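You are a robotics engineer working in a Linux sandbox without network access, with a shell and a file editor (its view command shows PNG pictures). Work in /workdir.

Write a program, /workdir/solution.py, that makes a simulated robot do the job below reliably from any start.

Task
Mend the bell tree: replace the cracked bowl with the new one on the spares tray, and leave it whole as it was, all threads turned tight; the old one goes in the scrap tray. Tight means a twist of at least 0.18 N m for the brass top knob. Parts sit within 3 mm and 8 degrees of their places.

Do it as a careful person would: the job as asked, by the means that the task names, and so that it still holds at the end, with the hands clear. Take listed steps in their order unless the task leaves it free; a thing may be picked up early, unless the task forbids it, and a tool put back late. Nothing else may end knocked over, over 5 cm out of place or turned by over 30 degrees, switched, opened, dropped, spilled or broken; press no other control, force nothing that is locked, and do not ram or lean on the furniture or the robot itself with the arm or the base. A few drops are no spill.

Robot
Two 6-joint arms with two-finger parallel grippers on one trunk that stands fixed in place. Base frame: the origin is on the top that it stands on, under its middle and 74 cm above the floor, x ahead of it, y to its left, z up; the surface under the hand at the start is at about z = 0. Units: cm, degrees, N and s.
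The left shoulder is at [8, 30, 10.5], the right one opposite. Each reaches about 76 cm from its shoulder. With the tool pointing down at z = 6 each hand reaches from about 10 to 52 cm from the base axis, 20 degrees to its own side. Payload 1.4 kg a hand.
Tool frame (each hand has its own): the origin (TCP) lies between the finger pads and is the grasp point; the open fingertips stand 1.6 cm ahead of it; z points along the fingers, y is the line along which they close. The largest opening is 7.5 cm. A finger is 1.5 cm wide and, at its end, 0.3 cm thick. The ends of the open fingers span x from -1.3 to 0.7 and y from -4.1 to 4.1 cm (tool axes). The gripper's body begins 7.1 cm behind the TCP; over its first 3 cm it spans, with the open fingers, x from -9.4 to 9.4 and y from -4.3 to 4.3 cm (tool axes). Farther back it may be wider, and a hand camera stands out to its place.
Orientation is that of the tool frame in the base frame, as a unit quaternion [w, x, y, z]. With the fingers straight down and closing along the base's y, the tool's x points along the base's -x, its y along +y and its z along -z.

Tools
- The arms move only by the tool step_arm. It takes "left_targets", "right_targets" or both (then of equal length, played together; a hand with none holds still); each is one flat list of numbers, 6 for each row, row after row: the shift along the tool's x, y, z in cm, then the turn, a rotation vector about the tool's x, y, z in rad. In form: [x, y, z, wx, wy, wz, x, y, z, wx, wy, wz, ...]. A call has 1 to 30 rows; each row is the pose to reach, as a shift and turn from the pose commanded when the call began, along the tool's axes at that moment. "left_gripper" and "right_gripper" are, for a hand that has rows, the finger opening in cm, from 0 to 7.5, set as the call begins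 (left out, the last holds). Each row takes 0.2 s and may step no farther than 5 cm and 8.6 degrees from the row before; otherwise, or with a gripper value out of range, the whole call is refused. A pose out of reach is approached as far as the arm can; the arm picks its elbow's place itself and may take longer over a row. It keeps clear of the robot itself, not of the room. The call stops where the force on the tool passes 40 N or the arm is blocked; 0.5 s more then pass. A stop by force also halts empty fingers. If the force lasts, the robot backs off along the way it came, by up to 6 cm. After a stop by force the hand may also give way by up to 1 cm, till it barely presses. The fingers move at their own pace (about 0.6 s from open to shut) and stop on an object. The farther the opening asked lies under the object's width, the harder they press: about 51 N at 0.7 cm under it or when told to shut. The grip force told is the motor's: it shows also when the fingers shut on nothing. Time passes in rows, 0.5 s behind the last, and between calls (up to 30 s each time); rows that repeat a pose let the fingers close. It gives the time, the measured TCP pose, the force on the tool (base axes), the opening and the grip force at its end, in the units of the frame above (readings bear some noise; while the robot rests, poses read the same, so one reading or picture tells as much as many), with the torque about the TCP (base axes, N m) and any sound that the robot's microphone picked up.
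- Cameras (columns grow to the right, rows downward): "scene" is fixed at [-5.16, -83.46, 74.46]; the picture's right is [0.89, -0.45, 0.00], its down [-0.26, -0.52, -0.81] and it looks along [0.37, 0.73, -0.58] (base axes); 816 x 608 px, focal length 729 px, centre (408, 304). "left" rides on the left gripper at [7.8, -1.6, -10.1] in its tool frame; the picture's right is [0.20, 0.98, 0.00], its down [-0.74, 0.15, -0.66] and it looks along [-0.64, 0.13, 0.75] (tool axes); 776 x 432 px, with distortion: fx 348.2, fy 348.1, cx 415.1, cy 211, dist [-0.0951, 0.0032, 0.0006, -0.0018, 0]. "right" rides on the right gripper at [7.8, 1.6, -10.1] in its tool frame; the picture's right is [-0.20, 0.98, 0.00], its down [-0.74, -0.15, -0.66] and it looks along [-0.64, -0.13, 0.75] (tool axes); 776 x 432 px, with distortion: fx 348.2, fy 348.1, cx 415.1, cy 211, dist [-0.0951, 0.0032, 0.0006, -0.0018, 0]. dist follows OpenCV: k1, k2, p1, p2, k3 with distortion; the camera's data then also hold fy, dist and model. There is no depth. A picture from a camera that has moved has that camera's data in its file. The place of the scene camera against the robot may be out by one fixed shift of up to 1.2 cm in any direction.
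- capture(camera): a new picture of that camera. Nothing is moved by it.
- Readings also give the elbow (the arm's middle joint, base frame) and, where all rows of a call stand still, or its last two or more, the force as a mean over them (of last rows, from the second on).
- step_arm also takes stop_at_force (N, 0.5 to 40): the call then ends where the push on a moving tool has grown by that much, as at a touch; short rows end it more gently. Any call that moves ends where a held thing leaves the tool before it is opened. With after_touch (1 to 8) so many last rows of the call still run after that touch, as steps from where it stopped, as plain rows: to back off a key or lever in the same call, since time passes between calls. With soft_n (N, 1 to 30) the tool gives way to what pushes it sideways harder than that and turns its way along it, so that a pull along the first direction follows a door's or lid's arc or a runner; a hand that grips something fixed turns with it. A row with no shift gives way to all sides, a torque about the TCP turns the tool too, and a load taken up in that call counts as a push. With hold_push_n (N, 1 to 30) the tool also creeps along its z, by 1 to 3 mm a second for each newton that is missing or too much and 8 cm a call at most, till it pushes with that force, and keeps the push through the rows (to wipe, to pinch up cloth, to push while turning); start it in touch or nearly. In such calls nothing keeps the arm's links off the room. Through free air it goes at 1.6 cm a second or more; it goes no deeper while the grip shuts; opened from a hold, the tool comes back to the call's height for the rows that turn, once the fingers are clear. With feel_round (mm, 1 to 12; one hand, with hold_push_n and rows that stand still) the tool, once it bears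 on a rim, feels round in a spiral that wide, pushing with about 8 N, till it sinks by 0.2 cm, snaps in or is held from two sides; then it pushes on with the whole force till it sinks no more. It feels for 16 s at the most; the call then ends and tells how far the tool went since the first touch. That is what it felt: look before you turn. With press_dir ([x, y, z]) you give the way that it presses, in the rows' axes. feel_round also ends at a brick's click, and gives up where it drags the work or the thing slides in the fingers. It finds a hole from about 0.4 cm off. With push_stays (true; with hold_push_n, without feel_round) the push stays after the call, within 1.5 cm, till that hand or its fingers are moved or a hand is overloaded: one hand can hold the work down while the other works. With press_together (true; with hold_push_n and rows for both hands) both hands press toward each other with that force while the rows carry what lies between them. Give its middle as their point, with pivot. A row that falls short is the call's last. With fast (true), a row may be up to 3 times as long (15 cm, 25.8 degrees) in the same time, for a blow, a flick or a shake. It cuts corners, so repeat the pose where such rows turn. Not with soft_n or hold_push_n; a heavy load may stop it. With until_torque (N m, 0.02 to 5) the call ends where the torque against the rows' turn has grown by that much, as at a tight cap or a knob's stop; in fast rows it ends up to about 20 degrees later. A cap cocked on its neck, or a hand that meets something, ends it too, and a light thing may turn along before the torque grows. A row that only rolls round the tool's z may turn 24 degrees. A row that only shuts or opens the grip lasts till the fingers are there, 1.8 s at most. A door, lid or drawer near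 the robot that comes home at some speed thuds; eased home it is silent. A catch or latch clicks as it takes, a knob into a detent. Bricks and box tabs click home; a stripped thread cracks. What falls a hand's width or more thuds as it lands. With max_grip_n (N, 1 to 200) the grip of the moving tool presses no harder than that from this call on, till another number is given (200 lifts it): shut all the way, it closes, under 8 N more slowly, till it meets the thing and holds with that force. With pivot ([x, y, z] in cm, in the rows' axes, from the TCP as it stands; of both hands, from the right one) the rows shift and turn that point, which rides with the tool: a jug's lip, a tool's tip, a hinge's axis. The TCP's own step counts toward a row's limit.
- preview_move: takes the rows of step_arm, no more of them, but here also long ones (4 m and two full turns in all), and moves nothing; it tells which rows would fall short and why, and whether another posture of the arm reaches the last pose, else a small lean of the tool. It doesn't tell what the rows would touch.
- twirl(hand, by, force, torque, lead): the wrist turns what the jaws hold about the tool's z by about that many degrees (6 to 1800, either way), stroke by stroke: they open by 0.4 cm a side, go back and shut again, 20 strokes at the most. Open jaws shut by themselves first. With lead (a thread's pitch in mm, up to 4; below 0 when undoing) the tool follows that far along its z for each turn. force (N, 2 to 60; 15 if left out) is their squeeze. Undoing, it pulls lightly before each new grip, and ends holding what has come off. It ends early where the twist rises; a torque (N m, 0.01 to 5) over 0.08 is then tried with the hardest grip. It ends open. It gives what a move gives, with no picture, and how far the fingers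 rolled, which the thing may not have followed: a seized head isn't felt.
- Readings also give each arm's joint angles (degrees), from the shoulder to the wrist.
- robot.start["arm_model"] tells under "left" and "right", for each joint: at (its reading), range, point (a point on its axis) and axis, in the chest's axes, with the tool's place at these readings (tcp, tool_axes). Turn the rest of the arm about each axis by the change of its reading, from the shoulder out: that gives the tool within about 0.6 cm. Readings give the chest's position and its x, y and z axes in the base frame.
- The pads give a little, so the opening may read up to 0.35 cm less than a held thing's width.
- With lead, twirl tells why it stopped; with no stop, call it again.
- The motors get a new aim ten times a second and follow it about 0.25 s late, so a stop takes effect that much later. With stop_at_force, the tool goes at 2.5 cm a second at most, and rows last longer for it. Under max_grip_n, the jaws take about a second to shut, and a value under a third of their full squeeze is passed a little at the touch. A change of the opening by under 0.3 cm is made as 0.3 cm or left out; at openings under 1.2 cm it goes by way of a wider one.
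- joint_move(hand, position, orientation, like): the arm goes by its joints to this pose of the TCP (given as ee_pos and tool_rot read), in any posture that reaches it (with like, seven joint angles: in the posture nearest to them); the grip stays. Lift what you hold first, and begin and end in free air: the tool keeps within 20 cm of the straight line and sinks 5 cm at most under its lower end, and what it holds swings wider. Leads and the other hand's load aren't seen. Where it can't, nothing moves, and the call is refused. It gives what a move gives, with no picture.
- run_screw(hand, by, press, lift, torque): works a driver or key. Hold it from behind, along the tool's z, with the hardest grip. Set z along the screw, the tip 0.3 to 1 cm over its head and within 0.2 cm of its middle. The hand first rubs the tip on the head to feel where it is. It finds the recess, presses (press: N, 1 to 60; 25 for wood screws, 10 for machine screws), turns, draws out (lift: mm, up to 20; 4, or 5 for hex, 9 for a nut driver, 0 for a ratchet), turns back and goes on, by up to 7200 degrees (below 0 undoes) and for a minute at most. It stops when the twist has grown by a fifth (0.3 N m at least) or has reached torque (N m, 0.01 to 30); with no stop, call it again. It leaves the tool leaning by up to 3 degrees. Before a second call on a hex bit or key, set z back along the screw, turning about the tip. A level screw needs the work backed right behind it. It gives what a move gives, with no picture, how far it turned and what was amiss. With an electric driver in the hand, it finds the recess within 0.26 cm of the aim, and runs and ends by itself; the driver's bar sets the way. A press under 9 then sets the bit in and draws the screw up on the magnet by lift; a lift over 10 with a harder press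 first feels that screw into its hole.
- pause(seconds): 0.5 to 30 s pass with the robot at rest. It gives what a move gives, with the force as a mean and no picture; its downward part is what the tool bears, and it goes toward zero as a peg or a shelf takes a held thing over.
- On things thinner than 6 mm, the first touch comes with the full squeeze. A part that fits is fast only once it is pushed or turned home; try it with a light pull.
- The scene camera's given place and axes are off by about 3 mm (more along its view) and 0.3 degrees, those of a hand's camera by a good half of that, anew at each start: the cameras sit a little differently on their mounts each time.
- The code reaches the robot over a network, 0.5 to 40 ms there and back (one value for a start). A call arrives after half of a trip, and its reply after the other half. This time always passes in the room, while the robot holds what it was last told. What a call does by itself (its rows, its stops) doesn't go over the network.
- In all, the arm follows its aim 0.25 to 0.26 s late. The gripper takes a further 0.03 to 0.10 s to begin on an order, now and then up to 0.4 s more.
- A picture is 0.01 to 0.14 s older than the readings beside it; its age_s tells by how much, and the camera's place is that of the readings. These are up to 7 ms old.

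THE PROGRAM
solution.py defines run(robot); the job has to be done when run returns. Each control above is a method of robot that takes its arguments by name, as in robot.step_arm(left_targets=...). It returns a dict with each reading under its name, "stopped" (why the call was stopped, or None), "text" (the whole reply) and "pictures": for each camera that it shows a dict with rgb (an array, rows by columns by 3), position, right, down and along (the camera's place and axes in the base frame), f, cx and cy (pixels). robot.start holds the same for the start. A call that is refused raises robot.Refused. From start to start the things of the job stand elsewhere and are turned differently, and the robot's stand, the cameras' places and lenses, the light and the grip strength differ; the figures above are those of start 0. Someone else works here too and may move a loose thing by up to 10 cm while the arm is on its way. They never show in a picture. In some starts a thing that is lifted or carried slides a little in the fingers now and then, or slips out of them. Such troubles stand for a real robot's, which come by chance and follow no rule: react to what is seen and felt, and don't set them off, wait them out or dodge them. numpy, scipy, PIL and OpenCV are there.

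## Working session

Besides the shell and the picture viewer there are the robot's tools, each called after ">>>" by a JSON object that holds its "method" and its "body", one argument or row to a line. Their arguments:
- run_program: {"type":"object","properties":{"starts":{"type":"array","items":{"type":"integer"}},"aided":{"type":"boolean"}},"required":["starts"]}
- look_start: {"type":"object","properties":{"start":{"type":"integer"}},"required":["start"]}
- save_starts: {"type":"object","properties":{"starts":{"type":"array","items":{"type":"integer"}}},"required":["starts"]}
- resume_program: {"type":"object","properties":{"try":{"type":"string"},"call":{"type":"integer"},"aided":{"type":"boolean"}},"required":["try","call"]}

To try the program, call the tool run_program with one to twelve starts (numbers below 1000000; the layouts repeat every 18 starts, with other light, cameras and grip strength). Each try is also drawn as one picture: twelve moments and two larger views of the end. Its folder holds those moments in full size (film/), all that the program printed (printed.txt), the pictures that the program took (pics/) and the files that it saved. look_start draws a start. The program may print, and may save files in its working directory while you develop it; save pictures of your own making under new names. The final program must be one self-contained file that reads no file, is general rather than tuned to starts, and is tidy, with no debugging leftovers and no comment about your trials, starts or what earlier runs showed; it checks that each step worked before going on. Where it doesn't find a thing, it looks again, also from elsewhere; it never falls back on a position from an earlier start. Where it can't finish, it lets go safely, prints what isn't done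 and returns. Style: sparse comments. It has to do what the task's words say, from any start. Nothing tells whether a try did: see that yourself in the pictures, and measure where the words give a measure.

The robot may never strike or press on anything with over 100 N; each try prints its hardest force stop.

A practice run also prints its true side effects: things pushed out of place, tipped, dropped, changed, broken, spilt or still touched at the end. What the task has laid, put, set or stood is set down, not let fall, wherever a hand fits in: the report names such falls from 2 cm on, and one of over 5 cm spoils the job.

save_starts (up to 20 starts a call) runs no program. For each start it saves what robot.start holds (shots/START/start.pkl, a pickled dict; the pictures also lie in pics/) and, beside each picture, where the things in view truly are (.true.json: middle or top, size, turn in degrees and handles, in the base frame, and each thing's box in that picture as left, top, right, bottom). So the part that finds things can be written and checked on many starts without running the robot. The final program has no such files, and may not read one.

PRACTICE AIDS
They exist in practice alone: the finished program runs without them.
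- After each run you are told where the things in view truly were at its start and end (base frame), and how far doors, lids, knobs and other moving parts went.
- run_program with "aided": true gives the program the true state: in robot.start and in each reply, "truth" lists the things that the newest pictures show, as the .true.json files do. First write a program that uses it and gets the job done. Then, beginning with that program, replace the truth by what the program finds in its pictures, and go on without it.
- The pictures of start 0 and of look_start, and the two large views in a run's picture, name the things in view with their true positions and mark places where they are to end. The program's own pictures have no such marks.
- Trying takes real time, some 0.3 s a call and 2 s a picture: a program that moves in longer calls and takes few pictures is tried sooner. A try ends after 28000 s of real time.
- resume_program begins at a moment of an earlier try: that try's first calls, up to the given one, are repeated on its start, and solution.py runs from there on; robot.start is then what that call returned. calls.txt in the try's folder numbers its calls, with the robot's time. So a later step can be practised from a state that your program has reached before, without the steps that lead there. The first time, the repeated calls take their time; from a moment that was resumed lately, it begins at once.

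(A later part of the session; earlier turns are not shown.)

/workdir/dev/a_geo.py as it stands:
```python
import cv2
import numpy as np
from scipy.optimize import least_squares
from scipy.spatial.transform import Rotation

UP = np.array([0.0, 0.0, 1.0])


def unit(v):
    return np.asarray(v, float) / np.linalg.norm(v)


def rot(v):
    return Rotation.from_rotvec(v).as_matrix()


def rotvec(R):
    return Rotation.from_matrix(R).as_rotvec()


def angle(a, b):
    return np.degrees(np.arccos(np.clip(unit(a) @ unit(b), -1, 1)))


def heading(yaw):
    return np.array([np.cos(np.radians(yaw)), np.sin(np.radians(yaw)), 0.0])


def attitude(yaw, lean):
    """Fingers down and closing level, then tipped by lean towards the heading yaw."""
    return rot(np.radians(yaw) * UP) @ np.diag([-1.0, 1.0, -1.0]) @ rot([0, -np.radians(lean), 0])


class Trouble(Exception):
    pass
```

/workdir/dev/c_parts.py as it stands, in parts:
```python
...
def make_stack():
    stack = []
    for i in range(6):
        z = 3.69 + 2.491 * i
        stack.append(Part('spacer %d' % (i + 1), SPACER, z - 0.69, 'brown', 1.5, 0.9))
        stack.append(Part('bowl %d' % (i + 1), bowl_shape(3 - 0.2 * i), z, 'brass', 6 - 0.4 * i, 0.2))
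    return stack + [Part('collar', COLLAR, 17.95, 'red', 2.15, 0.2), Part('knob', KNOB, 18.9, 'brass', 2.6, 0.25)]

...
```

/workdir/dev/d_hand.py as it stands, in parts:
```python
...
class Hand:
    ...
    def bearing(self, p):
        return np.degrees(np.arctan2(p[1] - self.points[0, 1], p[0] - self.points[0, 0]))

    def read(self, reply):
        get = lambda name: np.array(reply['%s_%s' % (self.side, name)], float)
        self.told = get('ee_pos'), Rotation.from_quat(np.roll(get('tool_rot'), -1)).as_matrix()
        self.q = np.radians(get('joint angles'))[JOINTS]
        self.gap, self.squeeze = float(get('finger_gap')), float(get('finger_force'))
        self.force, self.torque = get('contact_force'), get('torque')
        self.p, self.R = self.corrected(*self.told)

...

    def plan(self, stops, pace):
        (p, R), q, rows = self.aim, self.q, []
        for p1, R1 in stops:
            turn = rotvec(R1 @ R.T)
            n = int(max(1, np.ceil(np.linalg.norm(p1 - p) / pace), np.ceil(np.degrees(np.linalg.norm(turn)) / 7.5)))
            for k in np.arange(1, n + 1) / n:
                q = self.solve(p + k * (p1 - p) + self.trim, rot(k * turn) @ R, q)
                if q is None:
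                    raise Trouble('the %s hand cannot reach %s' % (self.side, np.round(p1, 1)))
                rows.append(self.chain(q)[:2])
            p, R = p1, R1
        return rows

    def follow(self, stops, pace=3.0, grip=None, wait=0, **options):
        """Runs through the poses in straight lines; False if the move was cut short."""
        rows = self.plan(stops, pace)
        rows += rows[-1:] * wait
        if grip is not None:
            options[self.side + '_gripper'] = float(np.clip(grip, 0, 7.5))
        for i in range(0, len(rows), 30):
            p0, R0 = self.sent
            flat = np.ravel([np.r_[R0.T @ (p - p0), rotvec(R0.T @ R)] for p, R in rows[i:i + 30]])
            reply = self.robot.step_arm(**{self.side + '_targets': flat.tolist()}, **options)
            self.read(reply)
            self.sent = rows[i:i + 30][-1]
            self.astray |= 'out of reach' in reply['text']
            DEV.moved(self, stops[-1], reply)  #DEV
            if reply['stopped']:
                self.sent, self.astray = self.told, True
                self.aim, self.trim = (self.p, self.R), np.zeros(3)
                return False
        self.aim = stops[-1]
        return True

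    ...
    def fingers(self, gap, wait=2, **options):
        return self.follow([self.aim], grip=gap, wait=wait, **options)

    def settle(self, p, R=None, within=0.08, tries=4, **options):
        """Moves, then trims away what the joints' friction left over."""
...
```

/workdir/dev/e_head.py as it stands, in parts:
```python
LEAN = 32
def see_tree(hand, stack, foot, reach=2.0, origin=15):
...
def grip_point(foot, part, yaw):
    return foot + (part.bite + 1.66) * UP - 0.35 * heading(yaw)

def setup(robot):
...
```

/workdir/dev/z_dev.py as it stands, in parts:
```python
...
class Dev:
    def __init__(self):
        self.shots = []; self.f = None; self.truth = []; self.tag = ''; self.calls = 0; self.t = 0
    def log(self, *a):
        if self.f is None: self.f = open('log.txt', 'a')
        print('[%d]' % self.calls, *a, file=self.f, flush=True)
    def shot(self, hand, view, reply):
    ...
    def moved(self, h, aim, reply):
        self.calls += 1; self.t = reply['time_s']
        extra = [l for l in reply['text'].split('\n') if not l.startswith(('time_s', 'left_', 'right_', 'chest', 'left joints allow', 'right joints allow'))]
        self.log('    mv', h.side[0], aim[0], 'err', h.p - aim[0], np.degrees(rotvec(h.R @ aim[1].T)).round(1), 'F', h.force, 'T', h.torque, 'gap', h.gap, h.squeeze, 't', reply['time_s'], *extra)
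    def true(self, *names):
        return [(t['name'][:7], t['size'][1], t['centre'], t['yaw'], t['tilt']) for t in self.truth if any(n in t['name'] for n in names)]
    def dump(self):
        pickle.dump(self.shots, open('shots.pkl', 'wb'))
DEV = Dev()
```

View /workdir/pics/z.png

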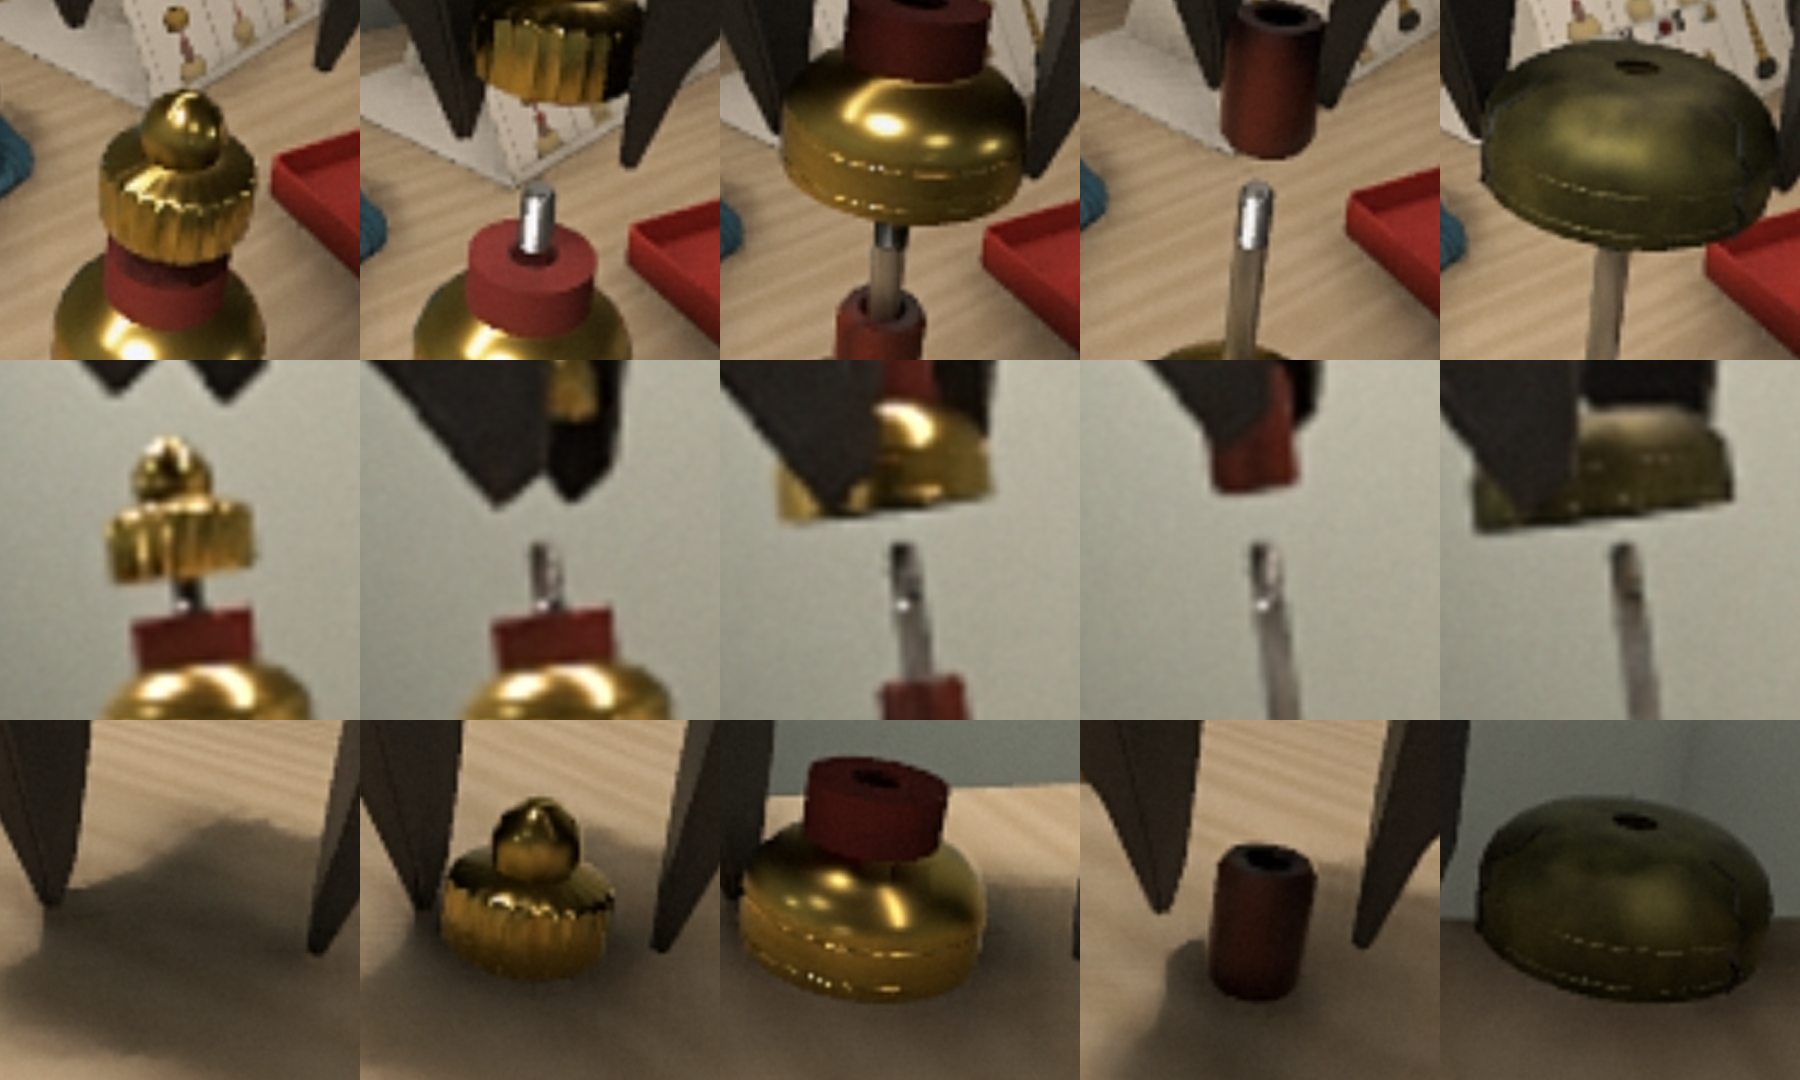

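```bash
cd /workdir/dev && python3 - <<'EOF'
s=open('z_dev.py').read()
s=s.replace("self.calls += 1; self.t = reply['time_s']","self.calls += 1; self.t = reply['time_s']\n        self.truth = [t for t in reply.get('truth', []) if 'centre' in t and 'size' in t]")
s=s.replace("print('[%d]' % self.calls,","print('[%d %ds]' % (self.calls, time.time() - self.t0),").replace("self.t = 0\n","self.t = 0; self.t0 = time.time()\n")
open('z_dev.py','w').write(s)
s=open('d_hand.py').read()
s=s.replace("def plan(self, stops, pace):","def plan(self, stops, pace, swing):").replace("/ 7.5)))","/ swing)))")
s=s.replace("def follow(self, stops, pace=3.0, grip=None","def follow(self, stops, pace=3.0, swing=8.0, grip=None").replace("rows = self.plan(stops, pace)\n","rows = self.plan(stops, pace, swing)\n        if pace > 4.5 or swing > 8:\n            options['fast'] = True\n")
open('d_hand.py','w').write(s)
EOF
cat > e5.py <<'EOF'
def run(robot):
    try:
        x0 = [t for t in robot.start['truth'] if t['name'] == 'bell tree stand'][0]['centre'][0]
        L, Rr, foot, footr = setup(robot)
        stack = make_stack(); knob = stack[-1]
        b = L.bearing(foot); R0 = attitude(b, LEAN)
        L.settle(grip_point(foot + knob.seat * UP, knob, b), R0, grip=5)
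        f = see_tree(L, stack, foot, 1, 19)
        c = f['p'] + (knob.seat - 19) * UP
        at = lambda a: (grip_point(c, knob, b + a), attitude(b + a, LEAN))
        arc = lambda a0, a1, s=7.4: [at(a) for a in np.linspace(a0, a1, int(abs(a1 - a0) / s) + 2)[1:]]
        L.trim *= 0
        def note(*a): DEV.log('TRUE', *a, 'Tz', L.torque[2], 'lag', np.degrees(rotvec(L.R @ L.aim[1].T)).round(1)[2], 'sq', L.squeeze, [(t[2], t[3]) for t in DEV.true('knob', 'stand')])
        L.follow(arc(0, -50))
        if x0 in (20.7, 16.9):
            L.fingers(0, 2)
            for a in (-48, -46, -44, -42, -38, -34, -30, -20): L.follow([at(a)], swing=12); note(a)
            L.follow(arc(-20, 30)); L.fingers(3.8, 1); L.follow(arc(30, 50)); L.fingers(0, 2)
            L.follow(arc(50, 10)); L.fingers(3.8, 1); L.follow(arc(10, 50)); L.fingers(0, 2)
            for a in list(range(45, 15, -5)) + list(range(14, -10, -2)) + list(range(-10, -50, -5)): L.follow([at(a)]); note(a)
        else:
            for k, s in enumerate((10.1, 12.6, 16.8, 20.1)):
                L.follow([at(-50)] * 2 + arc(-50, 50, s), grip=0, swing=25, max_grip_n=30); note('undo', s)
                L.follow([at(50)] * 2 + arc(50, -50, 20.1), grip=4.2, swing=25); note('back')
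            for g in (5, 5, 5, 5, 5, 8, 12, 16, 20, 25):
                L.follow([at(-50)] * 2 + arc(-50, 50, 20.1), grip=4.2, swing=25)
                L.follow([at(50)] * 5 + arc(50, -50, 12.6), grip=0, swing=25, max_grip_n=g); note('do', g)
        L.fingers(5)
    finally:
        DEV.dump()
EOF
cat a_geo.py vis0.py c_parts.py d_hand.py z_dev.py e_head.py e5.py > ../solution.py
```

```text
(no output)
```

>>> {"method": "run_program", "body": {
  "starts": [0,5,6,16],
  "aided": true
}}

```text
start 0: the program ran to its end; ended at 71 s after 70 calls; force stops 0; side effects: none; picture: runs/006_start0/film.png
truly, at the start (base frame, cm): bell tree stand middle [20.7, 9.8, 10.1], turned -85.0 degrees; bowl middle [20.7, 9.8, 4.6], turned -85.0 degrees; bowl middle [20.7, 9.8, 7.1], turned -85.0 degrees; bowl middle [20.7, 9.8, 9.6], turned -85.0 degrees; bowl middle [26.0, 25.8, 1.5], turned 83.0 degrees; bowl middle [20.7, 9.8, 14.6], turned -85.0 degrees; bowl middle [20.7, 9.8, 17.0], turned -85.0 degrees; red collar middle [20.7, 9.8, 18.4], turned -85.0 degrees; brass top knob middle [20.7, 9.8, 20.2], turned -85.0 degrees; cracked bowl middle [20.7, 9.8, 12.1], turned -85.0 degrees; scrap tray top [28.4, -18.6, 0.4], turned -103.0 degrees; bell tree leaflet middle [57.3, -33.7, 13.3], turned -81.0 degrees; spares tray middle [26.0, 25.8, 0.6], turned -97.0 degrees; scrap tray middle [28.4, -18.6, 1.3], turned -103.0 degrees; blue t-shirt middle [48.7, 3.1, 3.2], its own corners (two of the hem, then the upper outer ends) [[56.6, 3.5, 0.1], [49.4, 2.7, 0.1], [43.8, 12.9, 0.1], [54.2, -4.6, 0.1]], the middle of its top edge [40.3, 5.3, 0.5], 20% lying open
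truly, at the end (base frame, cm): bell tree stand middle [20.8, 10.6, 10.1], turned -95.0 degrees; bowl middle [20.8, 10.6, 4.6], turned -95.0 degrees; bowl middle [20.8, 10.6, 7.1], turned -95.0 degrees; bowl middle [20.8, 10.6, 9.6], turned -95.0 degrees; bowl middle [20.8, 10.6, 14.6], turned -95.0 degrees; wooden spacer middle [20.8, 10.6, 16.6], turned -95.0 degrees; bowl middle [20.8, 10.6, 17.0], turned -95.0 degrees; red collar middle [20.8, 10.6, 18.4], turned -95.0 degrees; brass top knob middle [20.8, 10.6, 20.2], turned -95.0 degrees; cracked bowl middle [20.8, 10.6, 12.1], turned -95.0 degrees; scrap tray top [28.4, -18.6, 0.4], turned -103.0 degrees; spares tray middle [26.0, 25.8, 0.6], turned -97.0 degrees; scrap tray middle [28.4, -18.6, 1.3], turned -103.0 degrees; blue t-shirt middle [48.7, 3.1, 3.2], its own corners (two of the hem, then the upper outer ends) [[56.6, 3.5, 0.1], [49.4, 2.7, 0.1], [43.8, 12.9, 0.1], [54.2, -4.6, 0.1]], the middle of its top edge [40.3, 5.3, 0.5], 20% lying open

start 5: the program ran to its end; ended at 64 s after 63 calls; force stops 0; side effects: none; picture: runs/006_start5/film.png
truly, at the start (base frame, cm): bell tree stand middle [16.9, 12.9, 10.1], turned -67.0 degrees; bowl middle [16.9, 12.9, 4.6], turned -67.0 degrees; bowl middle [16.9, 12.9, 7.1], turned -67.0 degrees; bowl middle [16.9, 12.9, 9.6], turned -67.0 degrees; bowl middle [33.7, 28.0, 1.5], turned 107.0 degrees; bowl middle [16.9, 12.9, 14.6], turned -67.0 degrees; bowl middle [16.9, 12.9, 17.0], turned -67.0 degrees; red collar middle [16.9, 12.9, 18.4], turned -67.0 degrees; brass top knob middle [16.9, 12.9, 20.2], turned -67.0 degrees; cracked bowl middle [16.9, 12.9, 12.1], turned -67.0 degrees; spares tray middle [30.8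, 30.4, 0.6], turned -92.0 degrees; bell tree leaflet middle [56.0, -27.4, 13.3], turned -75.0 degrees; scrap tray middle [29.1, -13.5, 1.3], turned -77.0 degrees; blue t-shirt middle [48.7, 8.1, 3.2], its own corners (two of the hem, then the upper outer ends) [[56.6, 8.5, 0.1], [49.4, 7.7, 0.1], [43.8, 17.9, 0.1], [54.2, 0.4, 0.1]], the middle of its top edge [40.3, 10.3, 0.5], 20% lying open
truly, at the end (base frame, cm): bell tree stand middle [17.1, 14.1, 10.1], turned -83.0 degrees; bowl middle [17.1, 14.1, 4.6], turned -83.0 degrees; bowl middle [17.1, 14.1, 7.1], turned -83.0 degrees; bowl middle [17.1, 14.1, 9.6], turned -83.0 degrees; bowl middle [33.7, 28.0, 1.5], turned 107.0 degrees; bowl middle [17.1, 14.1, 14.6], turned -83.0 degrees; wooden spacer middle [17.1, 14.1, 16.6], turned -83.0 degrees; bowl middle [17.1, 14.1, 17.0], turned -83.0 degrees; red collar middle [17.1, 14.1, 18.4], turned -83.0 degrees; brass top knob middle [17.1, 14.1, 20.2], turned -83.0 degrees; cracked bowl middle [17.1, 14.1, 12.1], turned -83.0 degrees; scrap tray top [29.1, -13.5, 0.4], turned -77.0 degrees; scrap tray middle [29.1, -13.5, 1.3], turned -77.0 degrees; spares tray middle [30.8, 30.4, 0.6], turned -92.0 degrees; blue t-shirt middle [48.7, 8.1, 3.2], its own corners (two of the hem, then the upper outer ends) [[56.6, 8.5, 0.1], [49.4, 7.7, 0.1], [43.8, 17.9, 0.1], [54.2, 0.4, 0.1]], the middle of its top edge [40.3, 10.3, 0.5], 20% lying open

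start 6: the program ran to its end; ended at 118 s after 51 calls; force stops 0; side effects: none; picture: runs/006_start6/film.png
truly, at the start (base frame, cm): bell tree stand middle [27.2, 8.0, 10.1], turned -68.0 degrees; bowl middle [27.2, 8.0, 4.6], turned -68.0 degrees; bowl middle [27.2, 8.0, 7.1], turned -68.0 degrees; bowl middle [27.2, 8.0, 9.6], turned -68.0 degrees; bowl middle [23.9, 23.9, 1.5], turned 61.0 degrees; bowl middle [27.2, 8.0, 14.6], turned -68.0 degrees; bowl middle [27.2, 8.0, 17.0], turned -68.0 degrees; red collar middle [27.2, 8.0, 18.4], turned -68.0 degrees; brass top knob middle [27.2, 8.0, 20.2], turned -68.0 degrees; cracked bowl middle [27.2, 8.0, 12.1], turned -68.0 degrees; scrap tray top [27.7, -17.2, 0.4], turned -84.0 degrees; bell tree leaflet middle [56.3, -33.7, 13.3], turned -76.0 degrees; spares tray middle [25.5, 24.4, 0.6], turned -97.0 degrees; scrap tray middle [27.7, -17.2, 1.3], turned -84.0 degrees; blue t-shirt middle [48.7, 3.1, 3.2], its own corners (two of the hem, then the upper outer ends) [[56.6, 3.5, 0.1], [49.4, 2.7, 0.1], [43.8, 12.9, 0.1], [54.2, -4.6, 0.1]], the middle of its top edge [40.3, 5.3, 0.5], 20% lying open
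truly, at the end (base frame, cm): bell tree stand middle [27.2, 8.0, 10.1], turned -68.0 degrees; bowl middle [27.2, 8.0, 4.6], turned -68.0 degrees; bowl middle [27.2, 8.0, 7.1], turned -68.0 degrees; bowl middle [27.2, 8.0, 9.6], turned -68.0 degrees; bowl middle [23.9, 23.9, 1.5], turned 61.0 degrees; bowl middle [27.2, 8.0, 14.6], turned -68.0 degrees; wooden spacer middle [27.2, 8.0, 16.6], turned -68.0 degrees; bowl middle [27.2, 8.0, 17.0], turned -68.0 degrees; red collar middle [27.2, 8.0, 18.4], turned -68.0 degrees; brass top knob middle [27.2, 8.0, 20.2], turned -68.0 degrees; cracked bowl middle [27.2, 8.0, 12.1], turned -68.0 degrees; scrap tray top [27.7, -17.2, 0.4], turned -84.0 degrees; scrap tray middle [27.7, -17.2, 1.3], turned -84.0 degrees; spares tray middle [25.5, 24.4, 0.6], turned -97.0 degrees; blue t-shirt middle [48.7, 3.1, 3.2], its own corners (two of the hem, then the upper outer ends) [[56.6, 3.5, 0.1], [49.4, 2.7, 0.1], [43.8, 12.9, 0.1], [54.2, -4.6, 0.1]], the middle of its top edge [40.3, 5.3, 0.5], 20% lying open

start 16: the program ran to its end; ended at 124 s after 55 calls; force stops 0; side effects: none; picture: runs/006_start16/film.png
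truly, at the start (base frame, cm): bell tree stand middle [23.0, -5.5, 10.1], turned -89.0 degrees; bowl middle [23.0, -5.5, 4.6], turned -89.0 degrees; bowl middle [23.0, -5.5, 7.1], turned -89.0 degrees; bowl middle [23.0, -5.5, 9.6], turned -89.0 degrees; bowl middle [19.1, 19.5, 1.5], turned 148.0 degrees; bowl middle [23.0, -5.5, 14.6], turned -89.0 degrees; bowl middle [23.0, -5.5, 17.0], turned -89.0 degrees; red collar middle [23.0, -5.5, 18.4], turned -89.0 degrees; brass top knob middle [23.0, -5.5, 20.2], turned -89.0 degrees; cracked bowl middle [23.0, -5.5, 12.1], turned -89.0 degrees; scrap tray top [24.6, -22.3, 0.4], turned -76.0 degrees; bell tree leaflet middle [53.6, -41.0, 13.3], turned -89.0 degrees; scrap tray middle [24.6, -22.3, 1.3], turned -76.0 degrees; spares tray middle [21.7, 21.4, 0.6], turned -101.0 degrees; blue t-shirt middle [43.7, -1.9, 3.2], its own corners (two of the hem, then the upper outer ends) [[51.6, -1.5, 0.1], [44.4, -2.3, 0.1], [38.8, 7.9, 0.1], [49.2, -9.6, 0.1]], the middle of its top edge [35.3, 0.3, 0.5], 20% lying open
truly, at the end (base frame, cm): bell tree stand middle [22.9, -5.5, 10.1], turned -89.0 degrees; bowl middle [23.0, -5.5, 4.6], turned -88.0 degrees; bowl middle [23.0, -5.5, 7.1], turned -88.0 degrees; bowl middle [23.0, -5.5, 9.6], turned -88.0 degrees; bowl middle [19.1, 19.5, 1.5], turned 148.0 degrees; bowl middle [22.9, -5.5, 14.6], turned -90.0 degrees; wooden spacer middle [22.9, -5.5, 16.6], turned -90.0 degrees; bowl middle [22.9, -5.5, 17.1], turned -48.0 degrees; red collar middle [22.9, -5.4, 18.4], turned -93.0 degrees; brass top knob middle [22.9, -5.5, 20.2], turned -89.0 degrees; cracked bowl middle [23.0, -5.5, 12.1], turned -88.0 degrees; scrap tray top [24.6, -22.3, 0.4], turned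 -76.0 degrees; scrap tray middle [24.6, -22.3, 1.3], turned -76.0 degrees; blue t-shirt middle [43.7, -1.9, 3.2], its own corners (two of the hem, then the upper outer ends) [[51.6, -1.5, 0.1], [44.4, -2.3, 0.1], [38.8, 7.9, 0.1], [49.2, -9.6, 0.1]], the middle of its top edge [35.3, 0.3, 0.5], 20% lying open; spares tray middle [21.7, 21.4, 0.6], turned -101.0 degrees
```

```bash
cd /workdir/runs/; for s in 0 5 6 16; do echo == $s; grep "TRUE\|reach\|crack\|sound" 006_start$s/log.txt | cut -c1-170 | sed 's/TRUE//;s/, 10.1\]//;s/\[(\[[0-9., -]*, \(-[0-9.]*\)), (\[[0-9.]*, [0-9.-]*,/ st \1 kn/' | awk -v s=$s 's!=5 || NR%2==0'; done
```

```text
== 0
[28 44s]  -48 Tz -0.18 lag -1.1 sq 51.3  st -85.0 kn 20.2], -85.0)]
[29 49s]  -46 Tz -0.28 lag -1.5 sq 51.1  st -85.0 kn 20.2], -83.0)]
[30 53s]  -44 Tz -0.27 lag -1.3 sq 50.9  st -85.0 kn 20.2], -81.0)]
[31 57s]  -42 Tz -0.26 lag -1.7 sq 51.0  st -85.0 kn 20.2], -79.0)]
[32 63s]  -38 Tz -0.32 lag -1.2 sq 50.6  st -85.0 kn 20.2], -75.0)]
[33 67s]  -34 Tz -0.18 lag -1.2 sq 50.9  st -85.0 kn 20.2], -71.0)]
[34 72s]  -30 Tz -0.19 lag -1.4 sq 50.7  st -85.0 kn 20.2], -67.0)]
[35 77s]  -20 Tz -0.17 lag -1.0 sq 50.6  st -85.0 kn 20.2], -57.0)]
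[44 129s]  45 Tz 0.16 lag 0.6 sq 51.4  st -85.0 kn 20.2], -49.0)]
[45 134s]  40 Tz 0.18 lag 0.8 sq 51.4  st -85.0 kn 20.2], -54.0)]
[46 140s]  35 Tz 0.15 lag 0.7 sq 50.8  st -85.0 kn 20.2], -59.0)]
[47 145s]  30 Tz 0.16 lag 0.7 sq 51.2  st -85.0 kn 20.2], -63.0)]
[48 151s]  25 Tz 0.23 lag 1.0 sq 51.0  st -85.0 kn 20.2], -68.0)]
[49 156s]  20 Tz 0.25 lag 1.3 sq 50.6  st -85.0 kn 20.2], -72.0)]
[50 162s]  14 Tz 0.28 lag 1.2 sq 50.6  st -85.0 kn 20.2], -78.0)]
[51 168s]  12 Tz 0.4 lag 1.4 sq 50.9  st -85.0 kn 20.2], -80.0)]
[52 173s]  10 Tz 0.26 lag 1.5 sq 51.3  st -85.0 kn 20.2], -81.0)]
[53 180s]  8 Tz 0.36 lag 1.6 sq 50.7  st -85.0 kn 20.2], -83.0)]
[54 187s]  6 Tz 0.39 lag 1.2 sq 50.8  st -85.0 kn 20.2], -85.0)]
[55 192s]  4 Tz 0.54 lag 2.0 sq 50.7  st -85.0 kn 20.2], -85.0)]
[56 199s]  2 Tz 0.36 lag 2.4 sq 50.9  st -85.0 kn 20.2], -85.0)]
[57 204s]  0 Tz 0.59 lag 3.0 sq 51.2  st -85.0 kn 20.2], -86.0)]
[58 210s]  -2 Tz 0.64 lag 3.2 sq 51.0  st -86.0 kn 20.2], -86.0)]
[59 215s]  -4 Tz 0.66 lag 3.6 sq 51.1  st -87.0 kn 20.2], -87.0)]
[60 221s]  -6 Tz 0.76 lag 3.0 sq 50.6  st -87.0 kn 20.2], -87.0)]
[61 226s]  -8 Tz 0.45 lag 2.5 sq 51.1  st -87.0 kn 20.2], -87.0)]
[62 231s]  -10 Tz 0.54 lag 2.5 sq 50.7  st -87.0 kn 20.2], -87.0)]
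[63 235s]  -15 Tz 0.43 lag 2.3 sq 50.9  st -87.0 kn 20.2], -87.0)]
[64 240s]  -20 Tz 0.39 lag 1.1 sq 50.9  st -87.0 kn 20.2], -87.0)]
[65 244s]  -25 Tz 0.15 lag 0.2 sq 50.8  st -87.0 kn 20.2], -87.0)]
[66 250s]  -30 Tz 0.16 lag 0.5 sq 51.1  st -87.0 kn 20.2], -87.0)]
[67 256s]  -35 Tz 0.53 lag 1.8 sq 51.2  st -87.0 kn 20.2], -87.0)]
[68 263s]  -40 Tz 0.55 lag 2.2 sq 51.2  st -91.0 kn 20.2], -91.0)]
[69 270s]  -45 Tz 0.45 lag 2.0 sq 51.1  st -95.0 kn 20.2], -95.0)]
== 5
[22 42s]  -46 Tz -0.23 lag -1.2 sq 52.4  st -67.0 kn 20.2], -66.0)]
[24 54s]  -42 Tz -0.2 lag -1.6 sq 51.6  st -67.0 kn 20.2], -63.0)]
[26 65s]  -34 Tz -0.29 lag -1.3 sq 51.7  st -67.0 kn 20.2], -55.0)]
[28 77s]  -20 Tz -0.2 lag -0.6 sq 51.8  st -67.0 kn 20.2], -41.0)]
[38 134s]  40 Tz 0.19 lag 0.8 sq 52.0  st -67.0 kn 20.2], -41.0)]
[40 146s]  30 Tz 0.23 lag 1.0 sq 51.8  st -67.0 kn 20.2], -51.0)]
[42 156s]  20 Tz 0.29 lag 1.5 sq 52.1  st -67.0 kn 20.2], -61.0)]
[44 168s]  12 Tz 0.61 lag 2.6 sq 52.4  st -67.0 kn 20.2], -67.0)]
[46 178s]  8 Tz 0.7 lag 2.4 sq 51.9  st -67.0 kn 20.2], -67.0)]
[48 188s]  4 Tz 0.49 lag 2.2 sq 52.0  st -67.0 kn 20.2], -67.0)]
[50 199s]  0 Tz 0.39 lag 1.6 sq 51.9  st -67.0 kn 20.2], -67.0)]
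[52 210s]  -4 Tz 0.23 lag 0.5 sq 52.5  st -67.0 kn 20.2], -67.0)]
[54 220s]  -8 Tz 0.18 lag 0.8 sq 52.1  st -67.0 kn 20.2], -67.0)]
[56 232s]  -15 Tz 0.6 lag 2.2 sq 52.4  st -68.0 kn 20.2], -68.0)]
[58 244s]  -25 Tz 0.67 lag 2.8 sq 51.9  st -75.0 kn 20.2], -75.0)]
[60 255s]  -35 Tz 0.67 lag 3.5 sq 52.0  st -83.0 kn 20.2], -83.0)]
[62 265s]  -45 Tz 0.46 lag 3.1 sq 51.7  st -83.0 kn 20.2], -83.0)]
== 6
[23 46s]  undo 10.1 Tz -0.14 lag -0.2 sq 28.6  st -68.0 kn 20.2], 33.0)]
[24 51s]  back Tz 0.09 lag -0.1 sq 0.1  st -68.0 kn 20.2], 33.0)]
[25 65s]  undo 12.6 Tz -0.07 lag -0.2 sq 28.1  st -68.0 kn 20.2], 133.0)]
[26 68s]  back Tz 0.13 lag -0.0 sq 0.0  st -68.0 kn 20.2], 133.0)]
[27 84s]  undo 16.8 Tz -0.15 lag -0.1 sq 28.9  st -68.0 kn 20.2], -129.0)]
[28 93s]  back Tz 0.08 lag -0.3 sq 0.0  st -68.0 kn 20.2], -129.0)]
[29 107s]  undo 20.1 Tz -0.1 lag -0.2 sq 26.7  st -68.0 kn 20.3], -30.0)]
[30 113s]  back Tz 0.13 lag -0.0 sq 0.2  st -68.0 kn 20.3], -30.0)]
[32 137s]  do 5 Tz 0.08 lag -0.3 sq 7.4  st -68.0 kn 20.2], -131.0)]
[34 163s]  do 5 Tz 0.06 lag -0.3 sq 6.1  st -68.0 kn 20.2], 128.0)]
[36 191s]  do 5 Tz 0.16 lag -0.2 sq 6.0  st -68.0 kn 20.2], 29.0)]
[38 216s]  do 5 Tz 0.13 lag 0.8 sq 6.3  st -68.0 kn 20.2], -47.0)]
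[40 240s]  do 5 Tz 0.21 lag 0.5 sq 4.7  st -68.0 kn 20.2], -50.0)]
[42 263s]  do 8 Tz 0.07 lag 0.1 sq 3.6  st -68.0 kn 20.2], -59.0)]
[44 289s]  do 12 Tz 0.06 lag -0.2 sq 8.1  st -68.0 kn 20.2], -60.0)]
[46 312s]  do 16 Tz -0.01 lag 0.1 sq 14.6  st -68.0 kn 20.2], -60.0)]
[48 338s]  do 20 Tz -0.07 lag -1.0 sq 2.0  st -68.0 kn 20.2], -68.0)]
[49 344s]     mv l [26.61  8.47 20.81] err [ 0.11 -1.07  0.49] [  -3.1   -3.3 -101.3] F [ 0.7 -1.2  0.9] T [-0.03  0.01 -0.01] gap 4.23 0.1 t 112.3 left hand out of reach
[50 357s]     mv l [26.99  8.85 20.81] err [-0.39 -1.4   0.66] [ -6.8  -1.3 -22.5] F [-3.9 -3.  -1.9] T [-0.06 -0.1   0.04] gap 0.0 38.6 t 115.6 left hand out of reach, a
[50 357s]  do 25 Tz 0.04 lag -22.5 sq 38.6  st -68.0 kn 20.2], -68.0)]
[51 359s]     mv l [26.99  8.85 20.81] err [-0.47 -1.81  0.88] [ -8.1  -1.1 -22.6] F [ 0.2 -0.2  1.5] T [0.   0.02 0.02] gap 4.96 0.0 t 117.6 left hand out of reach, appr
== 16
[10 11s]     mv l [12.51 -2.11  9.  ] err [ 0.86 -0.25  3.78] [ 6.  15.4  0.2] F [-1.3 -8.2  2.8] T [0.05 0.   0.04] gap 7.49 0.1 t 12.6 left hand out of reach, approache
[12 14s]     mv l [21.04 -1.98 24.  ] err [ 0.81 -1.34 -2.07] [ 1.9  9.1 12.8] F [-5.6 10.  -8. ] T [-0.13 -0.08  0.01] gap 7.49 0.1 t 14.8 left hand out of reach, approa
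[27 69s]  undo 10.1 Tz -0.03 lag 0.0 sq 26.4  st -89.0 kn 20.2], -89.0)]
[28 73s]  back Tz -0.06 lag -0.2 sq 0.0  st -89.0 kn 20.2], -89.0)]
[29 94s]  undo 12.6 Tz -0.14 lag -0.1 sq 26.5  st -89.0 kn 20.2], 11.0)]
[30 97s]  back Tz 0.03 lag 0.1 sq 0.1  st -89.0 kn 20.2], 11.0)]
[31 112s]  undo 16.8 Tz -0.15 lag 0.0 sq 26.8  st -89.0 kn 20.2], 111.0)]
[32 116s]  back Tz 0.14 lag 0.0 sq 0.0  st -89.0 kn 20.2], 111.0)]
[33 131s]  undo 20.1 Tz -0.13 lag -0.3 sq 25.8  st -89.0 kn 20.2], -150.0)]
[34 134s]  back Tz 0.07 lag 0.3 sq 0.1  st -89.0 kn 20.2], -150.0)]
[36 161s]  do 5 Tz 0.14 lag 0.2 sq 6.4  st -89.0 kn 20.2], 110.0)]
[38 191s]  do 5 Tz 0.13 lag 0.3 sq 6.6  st -89.0 kn 20.2], 10.0)]
[40 224s]  do 5 Tz 0.2 lag 1.0 sq 7.6  st -89.0 kn 20.2], -72.0)]
[42 256s]  do 5 Tz 0.06 lag 0.3 sq 3.6  st -89.0 kn 20.2], -83.0)]
[44 288s]  do 5 Tz 0.07 lag 0.3 sq 5.8  st -89.0 kn 20.2], -88.0)]
[46 316s]  do 8 Tz 0.21 lag 0.4 sq 8.7  st -89.0 kn 20.2], -88.0)]
[48 356s]  do 12 Tz 0.02 lag 0.0 sq 42.8  st -89.0 kn 20.2], -89.0)]
[50 386s]  do 16 Tz 0.16 lag 0.8 sq 14.7  st -89.0 kn 20.2], -89.0)]
[52 425s]  do 20 Tz -0.03 lag 0.0 sq 0.1  st -89.0 kn 20.2], -89.0)]
[54 451s]  do 25 Tz 0.24 lag 1.5 sq 25.6  st -89.0 kn 20.2], -89.0)]
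```

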